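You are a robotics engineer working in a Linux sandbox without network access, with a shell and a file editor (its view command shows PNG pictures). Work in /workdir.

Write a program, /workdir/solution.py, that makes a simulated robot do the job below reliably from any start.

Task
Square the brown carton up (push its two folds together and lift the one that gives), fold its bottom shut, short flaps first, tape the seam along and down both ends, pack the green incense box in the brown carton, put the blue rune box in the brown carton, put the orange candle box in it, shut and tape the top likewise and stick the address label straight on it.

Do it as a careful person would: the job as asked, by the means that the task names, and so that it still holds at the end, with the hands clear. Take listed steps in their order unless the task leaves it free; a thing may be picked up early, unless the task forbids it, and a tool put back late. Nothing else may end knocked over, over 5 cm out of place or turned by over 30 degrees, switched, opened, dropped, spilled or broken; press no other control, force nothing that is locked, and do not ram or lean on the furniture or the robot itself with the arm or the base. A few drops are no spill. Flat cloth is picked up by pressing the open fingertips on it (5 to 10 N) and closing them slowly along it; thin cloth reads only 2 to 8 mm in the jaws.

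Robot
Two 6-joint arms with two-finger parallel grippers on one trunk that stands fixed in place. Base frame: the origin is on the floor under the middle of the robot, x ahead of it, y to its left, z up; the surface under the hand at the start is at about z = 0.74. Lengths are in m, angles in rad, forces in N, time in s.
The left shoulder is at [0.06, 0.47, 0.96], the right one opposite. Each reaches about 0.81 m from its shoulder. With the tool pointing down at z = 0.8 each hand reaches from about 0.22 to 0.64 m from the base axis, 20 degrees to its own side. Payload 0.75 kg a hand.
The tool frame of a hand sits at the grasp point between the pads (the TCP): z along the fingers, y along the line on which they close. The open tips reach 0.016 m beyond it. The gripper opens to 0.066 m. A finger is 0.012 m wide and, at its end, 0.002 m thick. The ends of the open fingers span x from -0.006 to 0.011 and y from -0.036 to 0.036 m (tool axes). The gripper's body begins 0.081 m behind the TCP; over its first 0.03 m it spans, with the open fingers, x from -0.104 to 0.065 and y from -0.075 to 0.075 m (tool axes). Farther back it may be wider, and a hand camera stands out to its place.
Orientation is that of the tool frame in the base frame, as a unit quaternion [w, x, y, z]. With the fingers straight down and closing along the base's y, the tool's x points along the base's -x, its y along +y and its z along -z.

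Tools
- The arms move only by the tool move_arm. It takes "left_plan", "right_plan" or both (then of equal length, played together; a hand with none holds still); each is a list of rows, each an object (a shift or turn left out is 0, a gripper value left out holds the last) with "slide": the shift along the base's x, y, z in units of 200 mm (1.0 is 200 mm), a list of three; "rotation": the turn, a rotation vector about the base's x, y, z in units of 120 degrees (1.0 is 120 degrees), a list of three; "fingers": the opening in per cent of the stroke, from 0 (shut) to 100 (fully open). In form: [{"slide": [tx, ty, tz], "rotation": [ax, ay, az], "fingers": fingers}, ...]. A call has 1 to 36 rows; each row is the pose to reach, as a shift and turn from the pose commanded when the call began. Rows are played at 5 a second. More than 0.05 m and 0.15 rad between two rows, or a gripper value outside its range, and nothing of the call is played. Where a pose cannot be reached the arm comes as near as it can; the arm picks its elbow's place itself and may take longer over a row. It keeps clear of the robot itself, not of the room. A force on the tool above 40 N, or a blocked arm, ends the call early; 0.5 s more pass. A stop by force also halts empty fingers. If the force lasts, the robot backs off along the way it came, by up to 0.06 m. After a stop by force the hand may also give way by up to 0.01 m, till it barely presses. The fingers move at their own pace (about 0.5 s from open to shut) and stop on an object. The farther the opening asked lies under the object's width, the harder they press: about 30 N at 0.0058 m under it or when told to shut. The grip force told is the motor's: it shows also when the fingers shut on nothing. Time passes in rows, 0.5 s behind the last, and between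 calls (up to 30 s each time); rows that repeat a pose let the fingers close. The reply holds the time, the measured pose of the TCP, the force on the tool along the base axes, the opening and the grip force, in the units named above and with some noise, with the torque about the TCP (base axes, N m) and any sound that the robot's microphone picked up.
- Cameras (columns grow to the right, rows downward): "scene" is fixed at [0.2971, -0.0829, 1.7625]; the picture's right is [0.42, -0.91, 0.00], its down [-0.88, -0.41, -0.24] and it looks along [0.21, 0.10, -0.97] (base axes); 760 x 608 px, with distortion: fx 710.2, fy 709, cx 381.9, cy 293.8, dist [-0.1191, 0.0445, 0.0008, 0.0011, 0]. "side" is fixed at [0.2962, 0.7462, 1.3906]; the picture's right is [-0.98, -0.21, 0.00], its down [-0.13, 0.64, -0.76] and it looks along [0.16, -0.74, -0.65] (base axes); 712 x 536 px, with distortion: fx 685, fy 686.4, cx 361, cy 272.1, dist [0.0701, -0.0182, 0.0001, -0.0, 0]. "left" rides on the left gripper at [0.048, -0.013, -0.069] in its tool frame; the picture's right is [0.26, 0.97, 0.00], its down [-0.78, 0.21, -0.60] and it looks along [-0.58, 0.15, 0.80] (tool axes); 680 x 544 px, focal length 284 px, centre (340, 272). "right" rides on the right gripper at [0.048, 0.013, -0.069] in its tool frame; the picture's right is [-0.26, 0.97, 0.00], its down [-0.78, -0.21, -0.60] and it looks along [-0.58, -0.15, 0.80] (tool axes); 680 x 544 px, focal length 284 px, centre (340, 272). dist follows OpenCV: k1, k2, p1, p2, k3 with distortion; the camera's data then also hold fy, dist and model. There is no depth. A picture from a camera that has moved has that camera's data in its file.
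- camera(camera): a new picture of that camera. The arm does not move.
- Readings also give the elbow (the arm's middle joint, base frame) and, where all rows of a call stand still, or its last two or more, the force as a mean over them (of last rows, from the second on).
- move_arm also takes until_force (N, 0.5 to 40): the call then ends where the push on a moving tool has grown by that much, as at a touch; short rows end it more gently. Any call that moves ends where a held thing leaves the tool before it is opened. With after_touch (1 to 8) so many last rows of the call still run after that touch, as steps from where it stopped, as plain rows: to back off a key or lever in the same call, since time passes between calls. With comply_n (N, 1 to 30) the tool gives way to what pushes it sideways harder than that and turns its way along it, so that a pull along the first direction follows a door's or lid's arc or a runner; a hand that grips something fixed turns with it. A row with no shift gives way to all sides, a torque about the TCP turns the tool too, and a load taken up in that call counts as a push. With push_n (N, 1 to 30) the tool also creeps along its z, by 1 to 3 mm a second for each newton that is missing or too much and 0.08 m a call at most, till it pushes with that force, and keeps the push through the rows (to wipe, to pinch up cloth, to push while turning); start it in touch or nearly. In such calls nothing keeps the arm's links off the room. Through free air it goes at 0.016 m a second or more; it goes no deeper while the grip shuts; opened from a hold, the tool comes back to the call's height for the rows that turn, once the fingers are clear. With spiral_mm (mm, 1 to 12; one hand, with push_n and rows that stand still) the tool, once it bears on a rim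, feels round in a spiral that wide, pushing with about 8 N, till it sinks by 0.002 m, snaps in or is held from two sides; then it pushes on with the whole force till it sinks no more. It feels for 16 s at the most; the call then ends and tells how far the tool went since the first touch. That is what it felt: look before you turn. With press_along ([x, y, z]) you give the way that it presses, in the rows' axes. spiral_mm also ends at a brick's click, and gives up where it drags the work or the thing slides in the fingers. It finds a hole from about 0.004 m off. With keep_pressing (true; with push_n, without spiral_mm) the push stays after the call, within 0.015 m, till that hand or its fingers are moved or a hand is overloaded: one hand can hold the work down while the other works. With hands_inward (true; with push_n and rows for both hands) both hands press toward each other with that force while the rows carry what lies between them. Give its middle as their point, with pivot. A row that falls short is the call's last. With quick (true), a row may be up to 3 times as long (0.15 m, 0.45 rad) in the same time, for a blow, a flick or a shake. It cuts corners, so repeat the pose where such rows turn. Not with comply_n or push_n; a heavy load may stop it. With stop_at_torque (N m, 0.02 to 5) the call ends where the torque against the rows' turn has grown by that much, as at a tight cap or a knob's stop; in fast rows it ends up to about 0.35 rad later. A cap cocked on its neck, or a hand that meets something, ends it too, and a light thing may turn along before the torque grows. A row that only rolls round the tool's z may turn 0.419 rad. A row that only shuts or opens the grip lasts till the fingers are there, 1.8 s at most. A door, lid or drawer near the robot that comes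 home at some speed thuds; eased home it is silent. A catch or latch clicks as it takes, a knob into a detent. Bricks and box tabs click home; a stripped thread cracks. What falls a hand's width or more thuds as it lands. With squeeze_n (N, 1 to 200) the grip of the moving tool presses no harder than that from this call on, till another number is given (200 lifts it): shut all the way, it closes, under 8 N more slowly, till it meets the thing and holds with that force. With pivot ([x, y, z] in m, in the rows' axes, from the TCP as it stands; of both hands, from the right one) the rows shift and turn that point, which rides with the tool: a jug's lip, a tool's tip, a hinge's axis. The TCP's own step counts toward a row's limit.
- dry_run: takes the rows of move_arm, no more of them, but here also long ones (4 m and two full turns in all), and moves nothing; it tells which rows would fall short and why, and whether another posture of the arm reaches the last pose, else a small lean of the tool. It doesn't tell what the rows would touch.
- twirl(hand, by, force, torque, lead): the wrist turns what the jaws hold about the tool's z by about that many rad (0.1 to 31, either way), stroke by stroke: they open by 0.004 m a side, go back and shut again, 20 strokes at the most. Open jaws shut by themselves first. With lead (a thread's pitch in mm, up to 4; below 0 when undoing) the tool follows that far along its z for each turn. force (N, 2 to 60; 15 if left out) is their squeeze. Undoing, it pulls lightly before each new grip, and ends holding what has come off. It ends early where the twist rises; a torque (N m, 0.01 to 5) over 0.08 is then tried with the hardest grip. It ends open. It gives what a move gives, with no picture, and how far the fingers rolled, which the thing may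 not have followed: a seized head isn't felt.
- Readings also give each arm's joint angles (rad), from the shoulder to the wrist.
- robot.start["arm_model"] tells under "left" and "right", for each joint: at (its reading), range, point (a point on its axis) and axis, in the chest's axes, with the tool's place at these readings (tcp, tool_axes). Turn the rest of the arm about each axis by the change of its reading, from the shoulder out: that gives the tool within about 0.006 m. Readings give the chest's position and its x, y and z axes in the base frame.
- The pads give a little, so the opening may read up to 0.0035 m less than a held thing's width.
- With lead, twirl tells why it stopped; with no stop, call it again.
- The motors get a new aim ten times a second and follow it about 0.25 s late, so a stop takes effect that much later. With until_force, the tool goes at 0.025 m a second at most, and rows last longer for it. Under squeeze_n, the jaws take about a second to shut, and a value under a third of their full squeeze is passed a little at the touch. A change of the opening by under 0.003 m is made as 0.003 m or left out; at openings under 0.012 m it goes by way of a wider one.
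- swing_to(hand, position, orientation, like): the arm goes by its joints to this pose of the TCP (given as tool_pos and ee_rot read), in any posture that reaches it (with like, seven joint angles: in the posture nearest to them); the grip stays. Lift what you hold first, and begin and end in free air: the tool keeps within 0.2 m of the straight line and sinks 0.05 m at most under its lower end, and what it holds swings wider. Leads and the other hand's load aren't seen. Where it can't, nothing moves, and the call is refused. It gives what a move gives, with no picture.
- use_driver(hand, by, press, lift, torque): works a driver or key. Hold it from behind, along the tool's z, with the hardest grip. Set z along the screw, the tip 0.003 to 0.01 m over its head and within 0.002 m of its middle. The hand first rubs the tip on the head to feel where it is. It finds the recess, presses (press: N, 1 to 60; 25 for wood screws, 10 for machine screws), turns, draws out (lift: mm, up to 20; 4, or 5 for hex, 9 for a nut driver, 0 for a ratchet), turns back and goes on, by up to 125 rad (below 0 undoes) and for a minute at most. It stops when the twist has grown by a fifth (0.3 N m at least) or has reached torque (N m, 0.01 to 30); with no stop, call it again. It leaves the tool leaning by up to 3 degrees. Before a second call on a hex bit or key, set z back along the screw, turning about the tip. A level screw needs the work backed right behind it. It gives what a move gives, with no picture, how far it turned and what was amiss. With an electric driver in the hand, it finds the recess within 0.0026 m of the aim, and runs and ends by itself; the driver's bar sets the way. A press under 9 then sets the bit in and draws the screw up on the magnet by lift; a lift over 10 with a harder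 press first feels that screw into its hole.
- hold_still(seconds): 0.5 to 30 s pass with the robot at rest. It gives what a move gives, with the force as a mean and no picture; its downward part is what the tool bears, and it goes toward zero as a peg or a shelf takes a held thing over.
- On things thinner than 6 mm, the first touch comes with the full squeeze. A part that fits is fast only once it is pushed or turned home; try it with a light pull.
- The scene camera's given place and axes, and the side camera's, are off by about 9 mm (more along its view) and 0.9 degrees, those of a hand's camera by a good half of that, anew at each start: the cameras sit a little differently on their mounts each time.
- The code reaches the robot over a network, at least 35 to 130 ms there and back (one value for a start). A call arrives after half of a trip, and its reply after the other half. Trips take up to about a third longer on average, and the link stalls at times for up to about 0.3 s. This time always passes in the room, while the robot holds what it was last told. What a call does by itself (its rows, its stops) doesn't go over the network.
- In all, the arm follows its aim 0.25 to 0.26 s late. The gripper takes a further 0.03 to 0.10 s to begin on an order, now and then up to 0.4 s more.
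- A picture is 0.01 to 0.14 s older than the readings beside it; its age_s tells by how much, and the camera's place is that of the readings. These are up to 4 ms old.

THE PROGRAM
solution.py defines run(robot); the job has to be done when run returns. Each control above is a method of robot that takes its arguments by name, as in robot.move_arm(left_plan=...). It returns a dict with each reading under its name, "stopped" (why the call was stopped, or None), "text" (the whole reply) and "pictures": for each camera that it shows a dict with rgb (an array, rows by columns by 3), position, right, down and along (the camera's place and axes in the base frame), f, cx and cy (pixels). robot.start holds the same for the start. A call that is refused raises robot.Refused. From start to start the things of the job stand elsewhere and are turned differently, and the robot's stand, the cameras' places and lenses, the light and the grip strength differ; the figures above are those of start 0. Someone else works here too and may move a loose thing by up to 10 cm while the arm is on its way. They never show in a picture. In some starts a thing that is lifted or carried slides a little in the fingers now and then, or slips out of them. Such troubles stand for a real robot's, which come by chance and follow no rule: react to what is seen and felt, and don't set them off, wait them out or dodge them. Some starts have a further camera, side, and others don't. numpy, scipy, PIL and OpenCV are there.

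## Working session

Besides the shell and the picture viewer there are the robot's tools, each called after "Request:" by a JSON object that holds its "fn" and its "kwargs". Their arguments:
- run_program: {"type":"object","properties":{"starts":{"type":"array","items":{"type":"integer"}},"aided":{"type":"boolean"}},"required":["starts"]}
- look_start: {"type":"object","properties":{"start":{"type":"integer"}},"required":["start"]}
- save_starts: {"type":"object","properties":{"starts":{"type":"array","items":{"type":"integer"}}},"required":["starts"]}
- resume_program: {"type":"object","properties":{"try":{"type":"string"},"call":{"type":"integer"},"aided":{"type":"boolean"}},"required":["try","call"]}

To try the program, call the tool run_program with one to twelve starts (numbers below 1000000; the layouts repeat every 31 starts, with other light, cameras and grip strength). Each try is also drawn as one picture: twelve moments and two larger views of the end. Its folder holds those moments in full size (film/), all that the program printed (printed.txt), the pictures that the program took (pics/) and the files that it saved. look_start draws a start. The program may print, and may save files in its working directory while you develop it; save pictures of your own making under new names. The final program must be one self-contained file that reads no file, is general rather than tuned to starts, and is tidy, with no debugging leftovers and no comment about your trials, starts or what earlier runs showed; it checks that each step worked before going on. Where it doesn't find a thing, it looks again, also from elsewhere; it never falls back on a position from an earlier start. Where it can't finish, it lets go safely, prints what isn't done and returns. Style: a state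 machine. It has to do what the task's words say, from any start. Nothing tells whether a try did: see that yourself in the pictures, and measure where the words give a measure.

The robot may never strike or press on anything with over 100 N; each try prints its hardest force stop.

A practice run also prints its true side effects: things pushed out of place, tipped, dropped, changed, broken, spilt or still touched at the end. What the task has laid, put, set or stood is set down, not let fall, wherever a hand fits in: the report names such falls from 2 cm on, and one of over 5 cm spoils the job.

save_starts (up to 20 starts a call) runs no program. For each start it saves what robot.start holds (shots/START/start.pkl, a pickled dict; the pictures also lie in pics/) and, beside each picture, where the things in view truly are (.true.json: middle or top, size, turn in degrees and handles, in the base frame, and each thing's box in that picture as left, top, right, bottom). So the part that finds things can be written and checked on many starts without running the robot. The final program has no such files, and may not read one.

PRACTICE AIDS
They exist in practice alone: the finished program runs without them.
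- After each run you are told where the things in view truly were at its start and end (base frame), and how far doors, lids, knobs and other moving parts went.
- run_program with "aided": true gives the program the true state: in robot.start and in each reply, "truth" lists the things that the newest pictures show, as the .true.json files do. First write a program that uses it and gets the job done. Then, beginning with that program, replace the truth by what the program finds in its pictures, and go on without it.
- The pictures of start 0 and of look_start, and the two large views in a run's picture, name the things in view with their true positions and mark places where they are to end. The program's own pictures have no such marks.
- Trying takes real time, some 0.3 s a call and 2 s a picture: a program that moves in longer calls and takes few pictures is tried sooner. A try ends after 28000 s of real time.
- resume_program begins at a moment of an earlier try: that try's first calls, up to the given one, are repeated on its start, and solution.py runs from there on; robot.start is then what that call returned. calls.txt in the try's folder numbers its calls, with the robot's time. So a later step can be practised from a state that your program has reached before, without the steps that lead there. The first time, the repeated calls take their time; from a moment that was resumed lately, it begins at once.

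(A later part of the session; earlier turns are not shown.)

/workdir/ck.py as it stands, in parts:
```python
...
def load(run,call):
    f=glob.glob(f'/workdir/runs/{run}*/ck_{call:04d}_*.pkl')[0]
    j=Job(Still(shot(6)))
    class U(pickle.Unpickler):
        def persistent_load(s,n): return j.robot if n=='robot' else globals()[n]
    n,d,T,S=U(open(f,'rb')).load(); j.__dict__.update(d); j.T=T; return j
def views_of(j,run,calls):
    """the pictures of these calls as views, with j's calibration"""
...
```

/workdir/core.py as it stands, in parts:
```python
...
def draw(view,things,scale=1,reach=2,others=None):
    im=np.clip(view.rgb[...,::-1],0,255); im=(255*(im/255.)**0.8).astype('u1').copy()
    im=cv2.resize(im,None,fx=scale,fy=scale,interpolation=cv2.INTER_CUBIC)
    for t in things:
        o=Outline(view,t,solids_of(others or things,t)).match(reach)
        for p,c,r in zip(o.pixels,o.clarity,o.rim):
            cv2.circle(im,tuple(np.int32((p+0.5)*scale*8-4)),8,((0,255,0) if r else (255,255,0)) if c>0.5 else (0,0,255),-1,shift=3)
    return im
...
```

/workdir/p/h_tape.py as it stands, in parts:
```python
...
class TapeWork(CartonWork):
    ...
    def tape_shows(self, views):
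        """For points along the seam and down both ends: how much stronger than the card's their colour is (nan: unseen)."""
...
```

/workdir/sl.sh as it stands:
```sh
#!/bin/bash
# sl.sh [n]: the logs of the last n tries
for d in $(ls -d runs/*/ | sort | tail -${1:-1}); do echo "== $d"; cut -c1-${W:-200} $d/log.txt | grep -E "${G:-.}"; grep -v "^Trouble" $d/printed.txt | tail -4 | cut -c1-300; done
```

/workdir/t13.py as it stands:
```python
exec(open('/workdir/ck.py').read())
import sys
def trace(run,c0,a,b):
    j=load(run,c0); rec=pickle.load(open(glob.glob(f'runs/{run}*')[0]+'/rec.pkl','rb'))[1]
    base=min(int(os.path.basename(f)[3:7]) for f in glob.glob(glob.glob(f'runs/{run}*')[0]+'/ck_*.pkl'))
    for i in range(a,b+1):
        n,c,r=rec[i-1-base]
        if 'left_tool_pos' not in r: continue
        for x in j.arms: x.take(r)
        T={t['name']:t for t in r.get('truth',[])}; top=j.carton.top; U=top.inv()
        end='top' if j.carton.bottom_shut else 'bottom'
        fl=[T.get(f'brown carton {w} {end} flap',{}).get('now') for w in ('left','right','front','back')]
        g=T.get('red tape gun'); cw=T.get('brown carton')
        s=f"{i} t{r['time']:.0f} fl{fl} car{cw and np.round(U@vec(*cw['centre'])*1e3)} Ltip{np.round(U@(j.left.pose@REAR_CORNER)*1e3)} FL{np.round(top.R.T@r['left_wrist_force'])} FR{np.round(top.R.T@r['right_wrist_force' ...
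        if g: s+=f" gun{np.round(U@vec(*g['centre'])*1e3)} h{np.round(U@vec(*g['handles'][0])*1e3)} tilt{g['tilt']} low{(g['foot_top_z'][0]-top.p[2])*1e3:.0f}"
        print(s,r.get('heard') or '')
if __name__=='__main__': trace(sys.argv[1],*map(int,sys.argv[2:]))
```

Request:
{"fn": "run_program", "kwargs": {"starts": [6,33,42,62], "aided": true}}

```text
start 6: the program ran to its end; ended at 364 s after 211 calls; force stops 0; side effects: order gun is still touched; picture: runs/073_start6/film.png
truly, at the start (base frame, m): brown carton middle [0.465, 0.035, 0.742], turned -90.0 degrees; green incense box middle [0.488, 0.293, 0.762], turned -78.0 degrees; brown carton inside top [0.42, 0.035, 0.818], turned -90.0 degrees; blue rune box middle [0.417, -0.432, 0.765], turned -78.0 degrees; orange candle box middle [0.508, -0.388, 0.774], turned -67.0 degrees; address label middle [0.622, 0.315, 0.824], turned -81.0 degrees; brown carton back bottom flap middle [0.376, -0.115, 0.751], turned to 0.0 degrees (shut 90.0, open 0.0); brown carton left bottom flap middle [0.38, 0.07, 0.748], turned to 0.0 degrees (shut 90.0, open 0.0); brown carton front bottom flap middle [0.376, 0.035, 0.742], turned to 0.0 degrees (shut 90.0, open 0.0); brown carton back wall middle [0.465, -0.115, 0.751], turned to 178.0 degrees (shut 90.0, open 0.0); brown carton left wall middle [0.465, 0.07, 0.748], turned to 2.0 degrees (shut 90.0, open 0.0); brown carton left top flap middle [0.55, 0.07, 0.748], turned to 0.0 degrees (shut 90.0, open 0.0); brown carton back top flap middle [0.554, -0.115, 0.751], turned to 0.0 degrees (shut 90.0, open 0.0); brown carton front top flap middle [0.554, 0.035, 0.742], turned to 0.0 degrees (shut 90.0, open 0.0); order board middle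 [0.587, 0.309, 0.744], turned -81.0 degrees
truly, at the end (base frame, m): brown carton middle [0.392, -0.125, 0.866], turned -30.0 degrees; green incense box middle [0.488, 0.293, 0.762], turned -78.0 degrees; brown carton inside top [0.431, -0.059, 0.911], turned -30.0 degrees; blue rune box middle [0.417, -0.432, 0.765], turned -78.0 degrees; orange candle box middle [0.508, -0.388, 0.774], turned -67.0 degrees; address label middle [0.622, 0.315, 0.824], turned -81.0 degrees; red tape gun middle [0.633, -0.123, 1.088], turned 61.0 degrees; brown carton back bottom flap middle [0.46, -0.022, 0.94], turned to 52.5 degrees (shut 90.0, open 0.0); brown carton right bottom flap middle [0.498, -0.097, 0.914], turned to 88.8 degrees (shut 90.0, open 0.0); brown carton front bottom flap middle [0.406, -0.101, 0.943], turned to 46.8 degrees (shut 90.0, open 0.0); brown carton back wall middle [0.476, 0.004, 0.866], turned to 92.6 degrees (shut 90.0, open 0.0); brown carton left bottom flap middle [0.37, -0.025, 0.914], turned to 88.6 degrees (shut 90.0, open 0.0); brown carton left wall middle [0.337, -0.004, 0.866], turned to 87.4 degrees (shut 90.0, open 0.0); brown carton back top flap middle [0.475, 0.004, 0.778], turned to 0.7 degrees (shut 90.0, open 0.0); brown carton front top flap middle [0.392, -0.125, 0.778], turned to 0.5 degrees (shut 90.0, open 0.0); brown carton left top flap middle [0.337, -0.004, 0.782], turned to 0.0 degrees (shut 90.0, open 0.0)
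truly, parts that move: brown carton back bottom flap turns from 90 (shut) to 0 (open) degrees: 0 at the start, -1.4 to 90.3 on the way, 52.5 at the end; brown carton left bottom flap turns from 90 (shut) to 0 (open) degrees: 0 at the start, -21.2 to 96.1 on the way, 88.6 at the end; brown carton front bottom flap turns from 90 (shut) to 0 (open) degrees: 0 at the start, -1.5 to 90.3 on the way, 46.8 at the end; brown carton back wall turns from 90 (shut) to 0 (open) degrees: 178 at the start, 70.6 to 178 on the way, 92.6 at the end; brown carton left wall turns from 90 (shut) to 0 (open) degrees: 2 at the start, 2 to 109.4 on the way, 87.4 at the end; brown carton left top flap turns from 90 (shut) to 0 (open) degrees: 0 at the start, 0 to 0 on the way, 0 at the end; brown carton back top flap turns from 90 (shut) to 0 (open) degrees: 0 at the start, 0 to 6.7 on the way, 0.7 at the end; brown carton front top flap turns from 90 (shut) to 0 (open) degrees: 0 at the start, -3.3 to 3.2 on the way, 0.5 at the end
Trouble as I tried to tape the seam: the tape gun is not to be made out in the hand
Trouble as I tried to tape the seam: the tape gun is not to be made out in the hand
Trouble as I tried to tape the seam: the tape gun is not to be made out in the hand

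start 33: the program ran to its end; ended at 1475 s after 736 calls; force stops 0; side effects: order gun is still touched; picture: runs/073_start33/film.png
truly, at the start (base frame, m): brown carton middle [0.465, 0.085, 0.742], turned -90.0 degrees; green incense box middle [0.387, 0.382, 0.762], turned -86.0 degrees; brown carton inside top [0.42, 0.085, 0.818], turned -90.0 degrees; blue rune box middle [0.434, -0.542, 0.765], turned -16.0 degrees; orange candle box middle [0.438, -0.441, 0.774], turned -5.0 degrees; address label middle [0.522, 0.383, 0.824], turned -89.0 degrees; brown carton left bottom flap middle [0.38, 0.12, 0.748], turned to 0.0 degrees (shut 90.0, open 0.0); brown carton front bottom flap middle [0.376, 0.085, 0.742], turned to 0.0 degrees (shut 90.0, open 0.0); brown carton left wall middle [0.465, 0.12, 0.748], turned to 2.0 degrees (shut 90.0, open 0.0); brown carton back bottom flap middle [0.376, -0.065, 0.751], turned to 0.0 degrees (shut 90.0, open 0.0); brown carton left top flap middle [0.55, 0.12, 0.748], turned to 0.0 degrees (shut 90.0, open 0.0); brown carton back wall middle [0.465, -0.065, 0.751], turned to 178.0 degrees (shut 90.0, open 0.0); brown carton front top flap middle [0.554, 0.085, 0.742], turned to 0.0 degrees (shut 90.0, open 0.0); brown carton back top flap middle [0.554, -0.065, 0.751], turned to 0.0 degrees (shut 90.0, open 0.0); order board middle [0.487, 0.383, 0.744], turned -89.0 degrees; label feeder middle [0.548, 0.384, 0.786], turned -90.0 degrees
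truly, at the end (base frame, m): brown carton middle [0.402, -0.151, 0.866], turned -17.0 degrees; green incense box middle [0.387, 0.382, 0.762], turned -86.0 degrees; brown carton inside top [0.424, -0.078, 0.911], turned -17.0 degrees; blue rune box middle [0.434, -0.542, 0.765], turned -16.0 degrees; orange candle box middle [0.434, -0.44, 0.774], turned -5.0 degrees; address label middle [0.522, 0.383, 0.824], turned -89.0 degrees; red tape gun middle [0.177, -0.263, 0.972], turned -127.0 degrees; brown carton left bottom flap middle [0.357, -0.059, 0.913], turned to 89.9 degrees (shut 90.0, open 0.0); brown carton left wall middle [0.321, -0.046, 0.866], turned to 87.4 degrees (shut 90.0, open 0.0); brown carton front bottom flap middle [0.413, -0.114, 0.917], turned to 90.2 degrees (shut 90.0, open 0.0); brown carton left top flap middle [0.321, -0.046, 0.782], turned to 0.0 degrees (shut 90.0, open 0.0); brown carton back bottom flap middle [0.442, -0.043, 0.917], turned to 90.2 degrees (shut 90.0, open 0.0); brown carton front top flap middle [0.402, -0.151, 0.778], turned to 0.4 degrees (shut 90.0, open 0.0); brown carton right bottom flap middle [0.498, -0.099, 0.913], turned to 89.9 degrees (shut 90.0, open 0.0); brown carton back wall middle [0.453, -0.006, 0.866], turned to 92.6 degrees (shut 90.0, open 0.0); brown carton right wall middle [0.535, -0.111, 0.866], turned to 87.4 degrees (shut 90.0, open 0.0)
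truly, parts that move: brown carton left bottom flap turns from 90 (shut) to 0 (open) degrees: 0 at the start, -21.8 to 93.6 on the way, 89.9 at the end; brown carton front bottom flap turns from 90 (shut) to 0 (open) degrees: 0 at the start, -1.5 to 90.3 on the way, 90.2 at the end; brown carton left wall turns from 90 (shut) to 0 (open) degrees: 2 at the start, 2 to 109.3 on the way, 87.4 at the end; brown carton back bottom flap turns from 90 (shut) to 0 (open) degrees: 0 at the start, -1.2 to 90.3 on the way, 90.2 at the end; brown carton left top flap turns from 90 (shut) to 0 (open) degrees: 0 at the start, 0 to 0 on the way, 0 at the end; brown carton back wall turns from 90 (shut) to 0 (open) degrees: 178 at the start, 70.7 to 178 on the way, 92.6 at the end; brown carton front top flap turns from 90 (shut) to 0 (open) degrees: 0 at the start, -2.9 to 3.4 on the way, 0.4 at the end; brown carton back top flap turns from 90 (shut) to 0 (open) degrees: 0 at the start, 0 to 7 on the way, 0.6 at the end
Trouble as I tried to tape the seam: the tape gun is not to be made out in the hand
Not done: I could not tape the seam

start 42: the program ran to its end; ended at 667 s after 372 calls; force stops 0; side effects: order gun is still touched; picture: runs/073_start42/film.png
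truly, at the start (base frame, m): brown carton middle [0.492, 0.033, 0.742], turned -91.0 degrees; green incense box middle [0.415, 0.285, 0.762], turned -87.0 degrees; brown carton inside top [0.447, 0.034, 0.818], turned -91.0 degrees; blue rune box middle [0.485, -0.582, 0.765], turned 2.0 degrees; orange candle box middle [0.458, -0.484, 0.774], turned 13.0 degrees; address label middle [0.55, 0.285, 0.824], turned -90.0 degrees; brown carton left bottom flap middle [0.407, 0.07, 0.748], turned to 0.0 degrees (shut 90.0, open 0.0); brown carton front bottom flap middle [0.403, 0.035, 0.742], turned to 0.0 degrees (shut 90.0, open 0.0); brown carton left wall middle [0.492, 0.069, 0.748], turned to 2.0 degrees (shut 90.0, open 0.0); order board middle [0.515, 0.285, 0.744], turned -90.0 degrees; brown carton left top flap middle [0.577, 0.068, 0.748], turned to 0.0 degrees (shut 90.0, open 0.0); label feeder middle [0.576, 0.285, 0.786], turned -90.0 degrees; brown carton back bottom flap middle [0.401, -0.115, 0.751], turned to 0.0 degrees (shut 90.0, open 0.0); brown carton front top flap middle [0.58, 0.032, 0.742], turned to 0.0 degrees (shut 90.0, open 0.0); brown carton back wall middle [0.49, -0.116, 0.751], turned to 178.0 degrees (shut 90.0, open 0.0); brown carton back top flap middle [0.579, -0.118, 0.751], turned to 0.0 degrees (shut 90.0, open 0.0)
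truly, at the end (base frame, m): brown carton middle [0.391, -0.129, 0.866], turned -30.0 degrees; green incense box middle [0.415, 0.285, 0.762], turned -87.0 degrees; brown carton inside top [0.429, -0.063, 0.911], turned -30.0 degrees; blue rune box middle [0.485, -0.582, 0.765], turned 2.0 degrees; orange candle box middle [0.458, -0.484, 0.774], turned 13.0 degrees; address label middle [0.55, 0.285, 0.824], turned -90.0 degrees; red tape gun middle [0.618, -0.166, 1.071], turned 74.0 degrees; brown carton back bottom flap middle [0.452, -0.032, 0.917], turned to 90.3 degrees (shut 90.0, open 0.0); brown carton right bottom flap middle [0.495, -0.1, 0.913], turned to 90.0 degrees (shut 90.0, open 0.0); brown carton front bottom flap middle [0.41, -0.096, 0.917], turned to 90.3 degrees (shut 90.0, open 0.0); brown carton back wall middle [0.471, 0.001, 0.866], turned to 92.0 degrees (shut 90.0, open 0.0); brown carton left bottom flap middle [0.366, -0.029, 0.913], turned to 90.0 degrees (shut 90.0, open 0.0); brown carton right wall middle [0.528, -0.119, 0.866], turned to 88.0 degrees (shut 90.0, open 0.0); brown carton left wall middle [0.334, -0.008, 0.866], turned to 88.0 degrees (shut 90.0, open 0.0); brown carton back top flap middle [0.471, 0.001, 0.778], turned to 1.1 degrees (shut 90.0, open 0.0); brown carton front top flap middle [0.391, -0.13, 0.778], turned to -0.2 degrees (shut 90.0, open 0.0)
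truly, parts that move: brown carton left bottom flap turns from 90 (shut) to 0 (open) degrees: 0 at the start, -22.2 to 95.6 on the way, 90 at the end; brown carton front bottom flap turns from 90 (shut) to 0 (open) degrees: 0 at the start, -1.5 to 90.3 on the way, 90.3 at the end; brown carton left wall turns from 90 (shut) to 0 (open) degrees: 2 at the start, 2 to 108.9 on the way, 88 at the end; brown carton left top flap turns from 90 (shut) to 0 (open) degrees: 0 at the start, 0 to 0 on the way, 0 at the end; brown carton back bottom flap turns from 90 (shut) to 0 (open) degrees: 0 at the start, -1.4 to 90.3 on the way, 90.3 at the end; brown carton front top flap turns from 90 (shut) to 0 (open) degrees: 0 at the start, -5.6 to 2.5 on the way, -0.2 at the end; brown carton back wall turns from 90 (shut) to 0 (open) degrees: 178 at the start, 71.1 to 178 on the way, 92 at the end; brown carton back top flap turns from 90 (shut) to 0 (open) degrees: 0 at the start, 0 to 10.1 on the way, 1.1 at the end
Trouble as I tried to tape the seam: the tape gun is not to be made out in the hand
Trouble as I tried to tape the seam: the tape gun is not to be made out in the hand
Trouble as I tried to tape the seam: the tape gun is not to be made out in the hand

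start 62: the program ran to its end; ended at 487 s after 267 calls; force stops 0; side effects: order gun is still touched; picture: runs/073_start62/film.png
truly, at the start (base frame, m): brown carton middle [0.465, 0.085, 0.742], turned -90.0 degrees; green incense box middle [0.509, 0.244, 0.762], turned 0.0 degrees; brown carton inside top [0.42, 0.085, 0.818], turned -90.0 degrees; blue rune box middle [0.422, -0.314, 0.765], turned -114.0 degrees; orange candle box middle [0.521, -0.332, 0.774], turned -103.0 degrees; address label middle [0.516, 0.379, 0.824], turned -3.0 degrees; brown carton back bottom flap middle [0.376, -0.065, 0.751], turned to 0.0 degrees (shut 90.0, open 0.0); brown carton back wall middle [0.465, -0.065, 0.751], turned to 178.0 degrees (shut 90.0, open 0.0); brown carton left bottom flap middle [0.38, 0.12, 0.748], turned to 0.0 degrees (shut 90.0, open 0.0); brown carton left wall middle [0.465, 0.12, 0.748], turned to 2.0 degrees (shut 90.0, open 0.0); brown carton front bottom flap middle [0.376, 0.085, 0.742], turned to 0.0 degrees (shut 90.0, open 0.0); brown carton back top flap middle [0.554, -0.065, 0.751], turned to 0.0 degrees (shut 90.0, open 0.0); label feeder middle [0.517, 0.405, 0.786], turned -3.0 degrees; order board middle [0.514, 0.344, 0.744], turned -3.0 degrees; brown carton left top flap middle [0.55, 0.12, 0.748], turned to 0.0 degrees (shut 90.0, open 0.0); brown carton front top flap middle [0.554, 0.085, 0.742], turned to 0.0 degrees (shut 90.0, open 0.0)
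truly, at the end (base frame, m): brown carton middle [0.399, -0.126, 0.866], turned -31.0 degrees; green incense box middle [0.509, 0.244, 0.762], turned 0.0 degrees; brown carton inside top [0.438, -0.06, 0.911], turned -31.0 degrees; blue rune box middle [0.422, -0.314, 0.765], turned -114.0 degrees; orange candle box middle [0.521, -0.332, 0.774], turned -103.0 degrees; address label middle [0.516, 0.379, 0.824], turned -3.0 degrees; red tape gun middle [0.623, -0.147, 1.084], turned 64.0 degrees; brown carton back bottom flap middle [0.464, -0.02, 0.941], turned to 50.9 degrees (shut 90.0, open 0.0); brown carton right bottom flap middle [0.502, -0.098, 0.915], turned to 87.4 degrees (shut 90.0, open 0.0); brown carton front bottom flap middle [0.413, -0.103, 0.944], turned to 45.6 degrees (shut 90.0, open 0.0); brown carton back wall middle [0.479, 0.005, 0.866], turned to 90.6 degrees (shut 90.0, open 0.0); brown carton left bottom flap middle [0.376, -0.023, 0.915], turned to 87.0 degrees (shut 90.0, open 0.0); brown carton left wall middle [0.343, -0.003, 0.866], turned to 89.4 degrees (shut 90.0, open 0.0); brown carton back top flap middle [0.479, 0.005, 0.778], turned to 0.5 degrees (shut 90.0, open 0.0); brown carton front top flap middle [0.399, -0.126, 0.778], turned to 0.4 degrees (shut 90.0, open 0.0); brown carton left top flap middle [0.343, -0.002, 0.782], turned to -0.1 degrees (shut 90.0, open 0.0)
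truly, parts that move: brown carton back bottom flap turns from 90 (shut) to 0 (open) degrees: 0 at the start, -1.5 to 90.7 on the way, 50.9 at the end; brown carton back wall turns from 90 (shut) to 0 (open) degrees: 178 at the start, 71.3 to 178 on the way, 90.6 at the end; brown carton left bottom flap turns from 90 (shut) to 0 (open) degrees: 0 at the start, -21.8 to 100.8 on the way, 87 at the end; brown carton left wall turns from 90 (shut) to 0 (open) degrees: 2 at the start, 2 to 108.7 on the way, 89.4 at the end; brown carton front bottom flap turns from 90 (shut) to 0 (open) degrees: 0 at the start, -2.1 to 90.3 on the way, 45.6 at the end; brown carton back top flap turns from 90 (shut) to 0 (open) degrees: 0 at the start, -11.2 to 6.4 on the way, 0.5 at the end; brown carton left top flap turns from 90 (shut) to 0 (open) degrees: 0 at the start, -0.1 to 0 on the way, -0.1 at the end; brown carton front top flap turns from 90 (shut) to 0 (open) degrees: 0 at the start, -4.6 to 5.4 on the way, 0.4 at the end
Trouble as I tried to fold the long flaps: the carton is not as expected
Trouble as I tried to tape the seam: the tape gun is not to be made out in the hand
Trouble as I tried to tape the seam: the tape gun is not to be made out in the hand
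```

```bash
cd /workdir; W=230 ./sl.sh 4
```

```text
== runs/073_start33/
0 SURVEY M (467,10,818) h90 2 0 0 0 0 | T d(2,-0,-0) dh-0.1 tilt0 2 0 -0 0 0 / 0 -0 0 0
50 SQUARE cf0.90 feel(0,1) w0.97 M (466,2,818) h91 77 0 0 0 0 | T d(1,2,-0) dh-0.2 tilt0 77 0 -0 0 0 / 0 -0 0 0
78 STAND cf0.84 w0.96 M (421,1,866) h90 86 -8 -9 0 1 | T d(2,1,-0) dh0.1 tilt0 87 -8 -9 1 0 / 0 -0 2 0
100 SHORT_FLAPS cf0.90 w0.88 M (424,7,866) h92 86 63 54 0 1 | T d(1,2,-0) dh0.3 tilt0 88 64 54 -1 0 / 0 -0 2 1
114 SHORT_FLAPS cf0.76 w0.87 M (424,9,866) h92 86 68 62 0 1 | T d(2,2,-0) dh0.3 tilt0 87 67 62 -2 -1 / 0 -0 1 1
127 LONG_FLAPS cf0.75 w0.92 M (418,15,866) h98 86 78 78 46 54 | T d(2,2,0) dh-0.1 tilt0 88 88 89 47 53 / 0 -0 1 2
159 TURN cf0.84 w0.86 M (434,-57,866) h150 86 78 78 46 54 | T d(2,1,0) dh-0.6 tilt0 87 89 89 47 52 / 0 -0 0 1
173 TAKE_GUN cf0.88 M (434,-57,866) h150 86 78 78 46 54 | T d(2,1,0) dh-0.5 tilt0 87 89 89 47 52 / 0 -0 0 1
  #213 heard rip
  #214 heard rip, rip
  #218 heard rip, rip, rip, rip
  #219 heard rip
  #220 heard snap, rip
  #222 heard snap
190 TAPE rg0.58/11(-1,-2,-1) rg0.62/11(-1,-3,-2) cf0.88 M (436,-57,866) h150 86 90 90 90 90 | T d(9,1,0) dh-2.3 tilt0 87 90 90 90 90 / 0 -0 -1 1
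223 PUT_GUN M (436,-57,866) h150 86 90 90 90 90 | T d(9,1,0) dh-2.4 tilt0 87 90 90 90 90 / 0 -0 -0 1
234 INSPECT ################..##... M (428,-58,866) h153 86 90 90 90 90 | T d(1,0,0) dh-0.1 tilt0 87 90 90 90 90 / 0 -0 -0 1
241 TAKE_GUN cf0.88 M (428,-58,866) h153 86 90 90 90 90 | T d(1,0,0) dh-0.1 tilt0 87 90 90 90 90 / 0 -0 -0 1
258 TAPE TROUBLE #263 the tape gun is not to be made out in the hand ['seal', 'tape', 'poise_gun'] rg0.46/15(0,47,1) last0.88 M (428,-58,866) h153 86 90 90 90 90 | T d(1,0,0) dh-0.1 tilt0 87 90 90 90 90 / 0 -0 -0 1
263 RECOVER w0.86 M (430,-58,866) h153 86 90 90 88 60 | T d(3,-0,0) dh0.0 tilt0 87 90 90 90 90 / 0 -0 -0 1
  #293 heard rip, rip
  #294 heard rip
  #295 heard rip, rip, rip
  #299 heard rip, rip, rip, rip
  #300 heard rip, rip
  #301 heard rip
  #303 heard snap
268 TAPE rg0.51/-0(-4,-2,-1) rg0.57/-0(-1,-3,-1) cf0.79 M (429,-58,866) h153 86 90 90 90 90 | T d(4,9,0) dh-4.2 tilt0 87 90 90 90 90 / 0 -0 0 0
304 PUT_GUN M (429,-58,866) h153 86 90 90 90 90 | T d(4,9,0) dh-4.2 tilt0 87 90 90 90 90 / 0 -0 0 0
314 INSPECT ####################.?? M (426,-67,866) h157 86 90 90 90 90 | T d(1,0,0) dh0.4 tilt0 87 90 90 90 90 / 0 -0 0 0
321 TAKE_GUN cf0.87 M (426,-67,866) h157 86 90 90 90 90 | T d(1,0,0) dh0.4 tilt0 87 90 90 90 90 / 0 -0 0 0
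  #358 heard rip
  #359 heard rip
  #360 heard rip, rip, rip
  #364 heard rip, rip, rip, rip, rip
  #365 heard rip
335 TAPE rg0.54/6(-3,1,-4) rg0.58/6(-3,3,-4) cf0.81 M (427,-67,866) h157 86 90 90 90 90 | T d(1,1,0) dh-0.3 tilt0 87 90 90 90 90 / 0 -0 -0 0
  #370 heard snap
369 PUT_GUN M (427,-67,866) h157 86 90 90 90 90 | T d(1,1,0) dh-0.3 tilt0 87 90 90 90 90 / 0 -0 -0 0
381 INSPECT ####################... M (426,-67,866) h157 86 90 90 90 90 | T d(0,1,0) dh0.2 tilt0 87 90 90 90 90 / 0 -0 -0 0
388 TAKE_GUN cf0.90 M (426,-67,866) h157 86 90 90 90 90 | T d(0,1,0) dh0.2 tilt0 87 90 90 90 90 / 0 -0 -0 0
  #419 heard rip
  #420 heard rip
  #421 heard rip, rip, rip
  #425 heard rip, rip, rip, rip, rip
  #426 heard rip
  #427 heard rip
  #429 heard snap
402 TAPE rg0.57/3(-5,-0,-2) cf0.81 M (427,-67,866) h157 86 90 90 90 90 | T d(-0,4,0) dh-1.6 tilt0 87 90 90 90 90 / 0 -0 -0 0
430 PUT_GUN M (427,-67,866) h157 86 90 90 90 90 | T d(-0,4,0) dh-1.6 tilt0 87 90 90 90 90 / 0 -0 0 0
442 INSPECT ####################... M (428,-70,866) h159 86 90 90 90 90 | T d(1,0,0) dh0.2 tilt0 87 90 90 90 90 / 0 -0 0 0
449 TAKE_GUN cf0.87 M (428,-70,866) h159 86 90 90 90 90 | T d(1,0,0) dh-0.1 tilt0 87 90 90 90 90 / 0 -0 0 0
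  #488 heard rip, rip
  #489 heard rip
  #490 heard rip, rip, rip
  #494 heard rip, rip, rip, rip, rip
  #495 heard rip
  #496 heard rip
  #498 heard snap
467 TAPE rg0.58/5(-4,-0,-2) cf0.82 M (429,-70,866) h158 86 90 90 90 90 | T d(0,5,0) dh-2.1 tilt0 87 90 90 90 90 / 0 -0 0 0
499 PUT_GUN M (429,-70,866) h158 86 90 90 90 90 | T d(0,5,0) dh-2.1 tilt0 87 90 90 90 90 / 0 -0 0 0
510 INSPECT #################???... M (429,-74,866) h160 86 90 90 90 90 | T d(0,0,0) dh0.0 tilt0 87 90 90 90 90 / 0 -0 0 0
517 TAKE_GUN cf0.88 M (429,-74,866) h160 86 90 90 90 90 | T d(0,0,0) dh0.1 tilt0 87 90 90 90 90 / 0 -0 0 0
  #531 swing_to was refused: it found no way there; nothing moved
  #551 heard rip, rip
  #552 heard rip
  #553 heard rip, rip, rip
  #557 heard rip, rip, rip, rip, rip
  #558 heard rip
  #559 heard rip, rip
  #561 heard snap
529 TAPE rg0.57/2(-5,0,-2) cf0.84 M (430,-74,866) h160 86 90 90 90 90 | T d(0,3,0) dh-1.4 tilt0 87 90 90 90 90 / 0 -0 0 0
562 PUT_GUN M (430,-74,866) h160 86 90 90 90 90 | T d(0,4,0) dh-1.4 tilt0 87 90 90 90 90 / 0 -0 0 0
573 INSPECT #################???... M (430,-77,866) h162 86 90 90 90 90 | T d(1,1,0) dh0.9 tilt0 87 90 90 90 90 / 0 -0 0 0
580 TAKE_GUN cf0.89 M (430,-77,866) h162 86 90 90 90 90 | T d(1,1,0) dh0.9 tilt0 87 90 90 90 90 / 0 -0 0 0
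  #596 swing_to was refused: it found no way there; nothing moved
  #621 heard rip
  #622 heard rip
  #623 heard rip, rip, rip
  #627 heard rip, rip, rip, rip, rip
  #628 heard rip
  #629 heard rip
  #631 heard snap
594 TAPE rg0.56/2(-2,2,-2) rg0.57/2(-2,4,-2) cf0.84 M (430,-76,866) h161 86 90 90 90 90 | T d(3,2,0) dh-1.7 tilt0 87 90 90 90 90 / 0 -0 0 1
632 PUT_GUN M (430,-76,866) h161 86 90 90 90 90 | T d(3,2,0) dh-1.7 tilt0 87 90 90 90 90 / 0 -0 0 1
645 INSPECT #################???... M (428,-78,866) h163 86 90 90 90 90 | T d(1,-0,0) dh0.3 tilt0 87 90 90 90 90 / 0 -0 0 1
652 TAKE_GUN cf0.85 M (428,-78,866) h163 86 90 90 90 90 | T d(1,0,0) dh0.3 tilt0 87 90 90 90 90 / 0 -0 0 1
  #673 swing_to was refused: it found no way there; nothing moved
  #692 heard rip, rip
  #693 heard rip
  #694 heard rip, rip, rip
  #698 heard rip, rip, rip, rip, rip
  #699 heard rip
671 TAPE rg0.53/4(-3,-0,-2) cf0.84 M (428,-77,866) h163 86 90 90 90 90 | T d(1,1,0) dh-0.3 tilt0 87 90 90 90 90 / 0 -0 0 1
  #704 heard snap
703 PUT_GUN M (428,-77,866) h163 86 90 90 90 90 | T d(1,1,0) dh-0.3 tilt0 87 90 90 90 90 / 0 -0 0 1
714 INSPECT #################???... M (429,-78,866) h163 86 90 90 90 90 | T d(1,1,0) dh-0.2 tilt0 87 90 90 90 90 / 0 -0 0 1
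721 TAKE_GUN cf0.87 M (429,-78,866) h163 86 90 90 90 90 | T d(1,1,0) dh-0.2 tilt0 87 90 90 90 90 / 0 -0 0 1
calls 736 cpu 78
Not done: I could not tape the seam
== runs/073_start42/
0 SURVEY M (491,-35,818) h90 2 0 0 0 0 | T d(0,6,-0) dh0.8 tilt0 2 0 -0 0 0 / 0 -0 0 0
50 LINE_UP cf0.90 w0.95 M (469,-50,818) h90 2 0 0 0 0 | T d(-0,7,-0) dh0.5 tilt0 2 0 -0 0 0 / 0 -0 0 0
64 SQUARE cf0.86 feel(0,2) w0.95 M (469,-61,818) h92 77 0 0 0 0 | T d(1,7,-0) dh0.7 tilt0 77 0 -0 0 0 / 0 -0 0 0
93 STAND cf0.77 w0.92 M (429,2,866) h90 87 -8 -9 -0 -0 | T d(-1,8,-0) dh0.2 tilt0 86 -9 -8 1 0 / 0 -0 2 0
115 SHORT_FLAPS cf0.92 w0.89 M (432,-0,866) h91 87 66 59 -0 -0 | T d(-1,7,-0) dh0.3 tilt0 87 67 59 -2 -1 / 0 -0 1 2
129 LONG_FLAPS cf0.72 w0.85 M (426,9,866) h101 87 78 78 48 52 | T d(-0,8,0) dh0.8 tilt0 88 88 88 47 52 / 0 -0 0 2
165 TURN cf0.87 w0.87 M (435,-61,866) h151 87 78 78 48 52 | T d(0,6,0) dh0.9 tilt0 88 88 89 47 52 / 0 -0 -0 1
180 TAKE_GUN cf0.86 M (435,-61,866) h151 87 78 78 48 52 | T d(0,6,0) dh0.9 tilt0 88 88 89 47 52 / 0 -0 -0 1
  #219 heard rip
  #220 heard rip, rip, rip
  #224 heard rip, rip, rip, rip, rip
  #225 heard rip
  #226 heard rip
  #228 heard snap
192 TAPE rg0.54/-1(-5,-1,-0) rg0.56/-0(-2,2,-2) cf0.89 M (437,-61,866) h151 87 90 90 90 90 | T d(2,8,0) dh-0.0 tilt0 88 90 90 90 90 / 0 -0 -1 1
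229 PUT_GUN M (437,-61,866) h151 87 90 90 90 90 | T d(2,8,0) dh-0.0 tilt0 88 90 90 90 90 / 0 -0 -0 1
240 INSPECT ####################... M (435,-61,866) h152 87 90 90 90 90 | T d(-1,7,0) dh0.6 tilt0 88 90 90 90 90 / 0 -0 -0 1
247 TAKE_GUN cf0.88 M (435,-61,866) h152 87 90 90 90 90 | T d(-1,7,0) dh0.7 tilt0 88 90 90 90 90 / 0 -0 -0 1
  #292 heard rip
  #293 heard rip, rip, rip
  #297 heard rip, rip, rip, rip, rip
  #298 heard rip
  #299 heard rip
  #301 heard snap
263 TAPE rg0.53/1(-5,0,1) rg0.57/2(-3,-2,-1) cf0.82 M (437,-62,866) h151 87 90 90 90 90 | T d(6,2,0) dh1.1 tilt0 88 90 90 90 90 / 0 -0 -0 1
302 PUT_GUN M (437,-62,866) h151 87 90 90 90 90 | T d(6,2,0) dh1.1 tilt0 88 90 90 90 90 / 0 -0 -0 1
315 INSPECT ####################... M (430,-57,866) h151 87 90 90 90 90 | T d(-1,7,0) dh0.7 tilt0 88 90 90 90 90 / 0 -0 -0 1
322 TAKE_GUN cf0.87 M (430,-57,866) h151 87 90 90 90 90 | T d(-1,7,0) dh0.7 tilt0 88 90 90 90 90 / 0 -0 -0 1
343 TAPE TROUBLE #351 the tape gun is not to be made out in the hand ['seal', 'tape', 'poise_gun'] rg0.30/5(-0,34,9) last0.87 M (430,-57,866) h151 87 90 90 90 90 | T d(-1,7,0) dh0.7 tilt0 88 90 90 90 90 / 0 -0 -0 1
351 RECOVER w0.75 M (432,-59,866) h151 87 90 90 40 69 | T d(1,5,0) dh1.2 tilt0 88 90 90 90 90 / 0 -0 -0 1
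356 TAPE TROUBLE #360 the tape gun is not to be made out in the hand ['seal', 'tape', 'poise_gun'] rg0.33/5(1,36,9) last0.75 M (432,-59,866) h151 87 90 90 40 69 | T d(1,5,0) dh1.2 tilt0 88 90 90 90 90 / 0 -0 -0 1
360 RECOVER w0.75 M (432,-58,866) h151 87 90 90 40 52 | T d(1,6,0) dh0.8 tilt0 88 90 90 90 90 / 0 -0 -0 1
365 TAPE TROUBLE #372 the tape gun is not to be made out in the hand ['seal', 'tape', 'poise_gun'] rg0.33/5(2,34,10) last0.75 M (432,-58,866) h151 87 90 90 40 52 | T d(1,6,0) dh0.8 tilt0 88 90 90 90 90 / 0 -0 -0 1
calls 372 cpu 58
== runs/073_start6/
0 SURVEY M (465,-37,818) h90 2 0 0 0 0 | T d(0,3,-0) dh-0.1 tilt0 2 0 -0 0 0 / 0 -0 0 0
50 SQUARE cf0.89 feel(2,-1) w0.98 M (463,-48,818) h90 77 0 0 0 0 | T d(0,3,-0) dh-0.2 tilt0 77 0 -0 0 0 / 0 -0 0 0
76 STAND cf0.81 w0.99 M (419,3,866) h92 88 -9 -9 -2 -0 | T d(1,3,-0) dh0.1 tilt0 88 -8 -8 1 0 / 0 -0 0 0
96 SHORT_FLAPS cf0.97 w0.94 M (419,2,866) h92 88 62 64 -2 -0 | T d(1,2,0) dh0.1 tilt0 87 64 63 -2 -1 / 0 -0 1 1
111 LONG_FLAPS cf0.77 w0.93 M (413,6,866) h97 88 78 78 47 54 | T d(1,2,0) dh0.1 tilt0 88 88 89 47 53 / 0 -0 1 2
147 TURN cf0.85 w0.92 M (434,-57,866) h149 88 78 78 47 54 | T d(0,3,0) dh-0.2 tilt0 87 89 89 47 52 / 0 -0 0 1
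162 TAKE_GUN cf0.63 M (434,-57,866) h149 88 78 78 47 54 | T d(0,3,0) dh-0.1 tilt0 87 89 89 47 52 / 0 -0 0 1
178 TAPE TROUBLE #187 the tape gun is not to be made out in the hand ['seal', 'tape', 'poise_gun'] rg0.12/5(1,155,-60) last0.63 M (434,-57,866) h149 88 78 78 47 54 | T d(0,3,0) dh-0.1 tilt0 87 89 89 47 52 / 0 -0 0 1
187 RECOVER w0.92 M (434,-58,866) h150 88 78 78 47 51 | T d(0,3,0) dh-0.0 tilt0 87 89 89 47 52 / 0 -0 0 1
192 TAPE TROUBLE #199 the tape gun is not to be made out in the hand ['seal', 'tape', 'poise_gun'] rg0.10/5(-0,155,-62) last0.92 M (434,-58,866) h150 88 78 78 47 51 | T d(0,3,0) dh-0.0 tilt0 87 89 89 47 52 / 0 -0 0 1
199 RECOVER w0.93 M (434,-57,866) h150 88 78 78 47 51 | T d(0,3,0) dh-0.1 tilt0 87 89 89 47 52 / 0 -0 0 1
204 TAPE TROUBLE #211 the tape gun is not to be made out in the hand ['seal', 'tape', 'poise_gun'] rg0.09/5(-1,155,-60) last0.93 M (434,-57,866) h150 88 78 78 47 51 | T d(0,3,0) dh-0.1 tilt0 87 89 89 47 52 / 0 -0 0 1
calls 211 cpu 47
== runs/073_start62/
0 SURVEY M (461,11,818) h90 2 0 0 0 0 | T d(-4,1,-0) dh-0.0 tilt0 2 0 -0 0 0 / 0 -0 0 0
50 LINE_UP cf0.88 w0.99 M (467,-25,818) h90 2 0 0 0 0 | T d(-4,1,-0) dh-0.1 tilt0 2 0 -0 0 0 / 0 -0 0 0
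64 SQUARE cf0.86 feel(1,-2) w0.96 M (466,-75,818) h90 78 0 0 0 0 | T d(-4,0,-0) dh-0.3 tilt0 77 0 -0 0 0 / 0 -0 0 0
93 STAND cf0.82 w0.97 M (418,1,866) h89 88 -8 -9 -0 0 | T d(-3,0,-0) dh0.0 tilt0 88 -8 -8 1 0 / 0 -0 1 0
115 SHORT_FLAPS cf0.95 w0.93 M (418,-1,866) h88 88 64 62 -0 0 | T d(-4,0,-0) dh0.2 tilt0 87 64 63 -2 -1 / 0 -0 1 1
129 LONG_FLAPS TROUBLE #160 the carton is not as expected ['fold_long_flaps', 'watch'] cf0.77 last0.24 M (367,6,866) h88 88 78 78 24 40 | T d(1,6,2) dh-3.1 tilt2 90 85 85 33 32 / 0 0 0 -1
160 RECOVER w0.83 M (361,1,866) h91 88 85 87 28 35 | T d(-4,2,2) dh0.5 tilt1 90 85 85 33 32 / 0 0 0 -0
169 TURN cf0.73 w0.84 M (420,-3,866) h90 88 85 87 28 35 | T d(-1,1,0) dh0.4 tilt0 90 85 85 33 32 / -0 0 -1 2
184 LONG_FLAPS cf0.73 w0.91 M (411,3,866) h92 88 78 78 48 53 | T d(-4,3,0) dh-0.0 tilt0 90 87 87 47 52 / -0 0 1 1
217 TURN cf0.80 w0.88 M (437,-61,866) h149 88 78 78 48 53 | T d(-2,-1,0) dh0.0 tilt0 89 87 87 46 51 / -0 0 0 0
232 TAKE_GUN cf0.73 M (437,-61,866) h149 88 78 78 48 53 | T d(-2,-1,0) dh0.1 tilt0 89 87 87 46 51 / -0 0 0 0
248 TAPE TROUBLE #257 the tape gun is not to be made out in the hand ['seal', 'tape', 'poise_gun'] rg0.45/5(-1,81,-16) last0.73 M (437,-61,866) h149 88 78 78 48 53 | T d(-2,-1,-0) dh0.1 tilt0 89 87 87 46 51 / -0 0 0 0
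257 RECOVER w0.85 M (434,-60,866) h149 88 78 78 46 51 | T d(-5,1,0) dh-0.1 tilt0 89 87 87 46 51 / -0 0 0 0
262 TAPE TROUBLE #267 the tape gun is not to be made out in the hand ['seal', 'tape', 'poise_gun'] rg0.45/5(-6,78,-17) last0.85 M (434,-60,866) h149 88 78 78 46 51 | T d(-5,1,-0) dh-0.2 tilt0 89 87 87 46 51 / -0 0 0 0
calls 267 cpu 63
```

```bash
cd /workdir; cat > t16.py <<'E'
exec(open('/workdir/ck.py').read())
ims=[]
for r,c0,c1 in (('073_start42',240,247),('073_start33',234,241),('073_start33',442,449)):
    j=load(r,c1); V=views_of(j,r,list(range(c0+1,c1+1))); print([v.file[-13:] for v in V])
    print(j.tape_shows(V[-1:]).round(2)[-6:])
    ims.append(np.vstack([draw(V[0],[]),draw(V[-1],[])]))
cv2.imwrite('v/m.png',cv2.resize(np.hstack(ims),None,fx=0.75,fy=0.75,interpolation=cv2.INTER_AREA))
E
python3 t16.py; python3 t13.py 073_start42 192 213 229;  python3 t13.py 073_start33 190 209 223
```

```text
['/275_left.png', '278_right.png', '279_scene.png', '281_right.png']
[ nan  nan  nan 0.08 0.1  0.09]
['/269_left.png', '271_right.png', '272_scene.png', '274_right.png']
[ nan  nan  nan 0.09 0.09 0.09]
['/484_left.png', '486_right.png', '487_scene.png', '489_right.png']
[ nan  nan  nan 0.12 0.11 0.11]
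213 t370 fl[89.7, 89.7, 89.8, 90.0] car[  1.  83. -51.] Ltip[49. -2.  3.] FL[-3.  3. 14.] FR[-3. -4. -5.] gun[-206.    8.  167.] h[-192.    8.  261.] tilt90 low11 
214 t372 fl[89.7, 89.7, 90.0, 90.0] car[  1.  83. -51.] Ltip[49. -3.  3.] FL[-2.  2. 14.] FR[-1. -1.  0.] gun[-204.    9.   88.] h[-189.   10.  182.] tilt91 low-67 
215 t373 fl[89.7, 89.7, 90.0, 90.0] car[  1.  83. -51.] Ltip[49. -3.  3.] FL[-1.  2. 14.] FR[-1. -2.  0.] gun[-204.   10.   82.] h[-189.   10.  176.] tilt90 low-73 
216 t373 fl[89.7, 89.7, 90.0, 90.0] car[  1.  83. -51.] Ltip[49. -3.  3.] FL[-2.  1. 15.] FR[-1. -1. -1.] gun[-202.    9.   80.] h[-188.   10.  174.] tilt90 low-76 
217 t374 fl[89.7, 89.7, 90.0, 90.0] car[  1.  83. -51.] Ltip[49. -3.  3.] FL[-2.  1. 14.] FR[ 4.  5. -4.] gun[-200.   10.   79.] h[-187.   10.  173.] tilt90 low-78 
218 t377 fl[90.0, 90.0, 90.3, 90.3] car[  2.  82. -50.] Ltip[49. -3.  3.] FL[-1.  1. 15.] FR[ -4.   1. -11.] gun[-181.    8.  131.] h[-165.    8.  225.] tilt90 low-23 
219 t381 fl[90.0, 90.0, 90.3, 90.3] car[  1.  83. -51.] Ltip[49. -3.  2.] FL[-0.  1. 14.] FR[-1.  0.  6.] gun[-159.    8.  153.] h[-146.   11.  247.] tilt92 low-3 rip
220 t384 fl[90.0, 90.0, 90.3, 90.3] car[  1.  83. -51.] Ltip[49. -3.  3.] FL[-1.  1. 15.] FR[-5. -6.  4.] gun[-59.   8. 154.] h[-43.   9. 248.] tilt91 low-1 rip, rip, rip
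221 t386 fl[90.0, 90.0, 90.3, 90.3] car[  1.  81. -51.] Ltip[100.   0.  50.] FL[-8.  6. -2.] FR[-4. -6.  3.] gun[-58.   9. 154.] h[-43.   9. 248.] tilt91 low-2 
222 t393 fl[90.0, 90.0, 90.3, 90.3] car[  1.  82. -51.] Ltip[-28. -56.  35.] FL[10. -1.  1.] FR[-3. -5.  3.] gun[-58.   9. 154.] h[-42.   9. 248.] tilt91 low-2 
223 t396 fl[90.0, 90.0, 90.3, 90.2] car[  1.  82. -51.] Ltip[-30. -60.   2.] FL[ 3. -0. 13.] FR[-3. -4.  4.] gun[-57.   9. 154.] h[-42.   9. 248.] tilt91 low-2 
224 t404 fl[90.0, 90.0, 90.3, 90.3] car[  1.  82. -51.] Ltip[-30. -61.   2.] FL[ 3.  0. 13.] FR[-3.  6.  2.] gun[149.   6. 147.] h[228.   2. 198.] tilt89 low-4 rip, rip, rip, rip, rip
225 t408 fl[90.0, 90.0, 90.3, 90.3] car[  1.  82. -51.] Ltip[-30. -61.   2.] FL[ 2. -0. 13.] FR[ 1. -1.  0.] gun[242.   6.  94.] h[334.   5. 117.] tilt91 low-26 rip
226 t411 fl[90.0, 90.0, 90.3, 90.3] car[ -1.  83. -51.] Ltip[-30. -61.   2.] FL[ 4. -1. 13.] FR[ 5. -2.  0.] gun[227.   8.  40.] h[319.   2.  66.] tilt93 low-85 rip
227 t419 fl[89.9, 89.9, 90.2, 90.3] car[ -1.  83. -51.] Ltip[-31. -62.   2.] FL[ 2. -1. 14.] FR[  1.  -1. -11.] gun[173.   4. 144.] h[221.   4. 226.] tilt91 low-22 
228 t421 fl[89.9, 89.9, 90.2, 90.2] car[ -1.  83. -51.] Ltip[-31. -62.   2.] FL[ 2. -1. 13.] FR[  0.  -1. -10.] gun[172.   3. 191.] h[218.   4. 273.] tilt91 low25 snap
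229 t424 fl[89.9, 89.9, 90.2, 90.2] car[ -1.  83. -51.] Ltip[-31. -62.  38.] FL[ 0. -0. -5.] FR[  1.  -1. -10.] gun[171.   3. 192.] h[218.   4. 275.] tilt91 low26 
209 t376 fl[89.7, 89.7, 90.0, 90.0] car[  4.  78. -51.] Ltip[48. -2.  3.] FL[-0.  1. 15.] FR[-1.  0. -0.] gun[-197.   -0.   86.] h[-182.    0.  180.] tilt90 low-69 
210 t376 fl[89.7, 89.7, 90.0, 90.0] car[  4.  78. -51.] Ltip[48. -2.  3.] FL[-0.  1. 16.] FR[ 7.  7. -2.] gun[-197.   -2.   83.] h[-183.   -0.  177.] tilt90 low-72 
211 t377 fl[89.7, 89.7, 90.0, 90.0] car[  4.  78. -51.] Ltip[48. -2.  3.] FL[-1.  0. 15.] FR[ 6.  6. -1.] gun[-201.   -0.   83.] h[-186.    0.  177.] tilt90 low-73 
212 t381 fl[89.8, 89.8, 90.1, 90.1] car[  4.  78. -51.] Ltip[48. -2.  3.] FL[-0.  0. 15.] FR[ -5.  -1. -10.] gun[-179.   -2.  133.] h[-164.   -1.  227.] tilt90 low-22 
213 t384 fl[90.0, 90.0, 90.3, 90.3] car[  4.  79. -51.] Ltip[48. -2.  2.] FL[-1.  0. 14.] FR[-1. -0.  5.] gun[-159.   -0.  154.] h[-144.    4.  247.] tilt93 low-3 rip
214 t388 fl[90.0, 90.0, 90.3, 90.3] car[  4.  80. -51.] Ltip[48. -2.  2.] FL[ 1.  1. 15.] FR[-5. -6.  5.] gun[-57.   2. 154.] h[-42.   5. 248.] tilt92 low-1 rip, rip
215 t390 fl[90.0, 90.0, 90.3, 90.1] car[ 14.  75. -51.] Ltip[98.  1. 49.] FL[-7.  5. -2.] FR[-2. -5.  2.] gun[-50.   1. 153.] h[-36.   3. 247.] tilt91 low-3 
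216 t397 fl[90.0, 90.0, 90.3, 90.0] car[ 14.  75. -51.] Ltip[-30. -59.  35.] FL[10. -1.  1.] FR[-1. -2.  2.] gun[-51.   2. 153.] h[-36.   3. 247.] tilt91 low-3 
217 t400 fl[90.0, 90.0, 90.3, 90.0] car[ 14.  75. -51.] Ltip[-32. -61.   2.] FL[-2.  0. 14.] FR[-2. -2.  2.] gun[-51.   2. 153.] h[-36.   3. 247.] tilt91 low-3 
218 t408 fl[90.0, 90.0, 90.3, 90.1] car[ 14.  75. -51.] Ltip[-32. -62.   2.] FL[-2.  0. 15.] FR[-3.  7.  5.] gun[145.   3. 150.] h[223.   2. 206.] tilt90 low-4 rip, rip, rip, rip
219 t412 fl[89.9, 89.9, 90.2, 90.2] car[ 14.  75. -51.] Ltip[-32. -62.   2.] FL[-1. -0. 15.] FR[ 0. -1.  1.] gun[245.   3.  97.] h[336.   4. 121.] tilt91 low-25 rip
220 t415 fl[89.9, 89.9, 90.2, 90.2] car[  6.  81. -51.] Ltip[-32. -62.   2.] FL[-2. -0. 14.] FR[4. 1. 0.] gun[233.  10.  41.] h[323.  -1.  70.] tilt92 low-88 snap, rip
221 t423 fl[89.8, 89.8, 90.1, 90.1] car[  5.  82. -51.] Ltip[-32. -62.   2.] FL[-1. -0. 15.] FR[  1.  -1. -11.] gun[181.   7. 140.] h[226.  -0. 224.] tilt87 low-26 
222 t426 fl[89.8, 89.8, 90.1, 90.1] car[  5.  82. -51.] Ltip[-32. -62.   2.] FL[ 0.  0. 15.] FR[-0. -1. -9.] gun[179.   6. 194.] h[222.  -1. 279.] tilt87 low28 snap
223 t428 fl[89.8, 89.8, 90.1, 90.1] car[  5.  82. -51.] Ltip[-32. -60.  38.] FL[ 1.  0. -5.] FR[-1. -3. -9.] gun[179.   6. 196.] h[222.  -1. 280.] tilt87 low29 
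```

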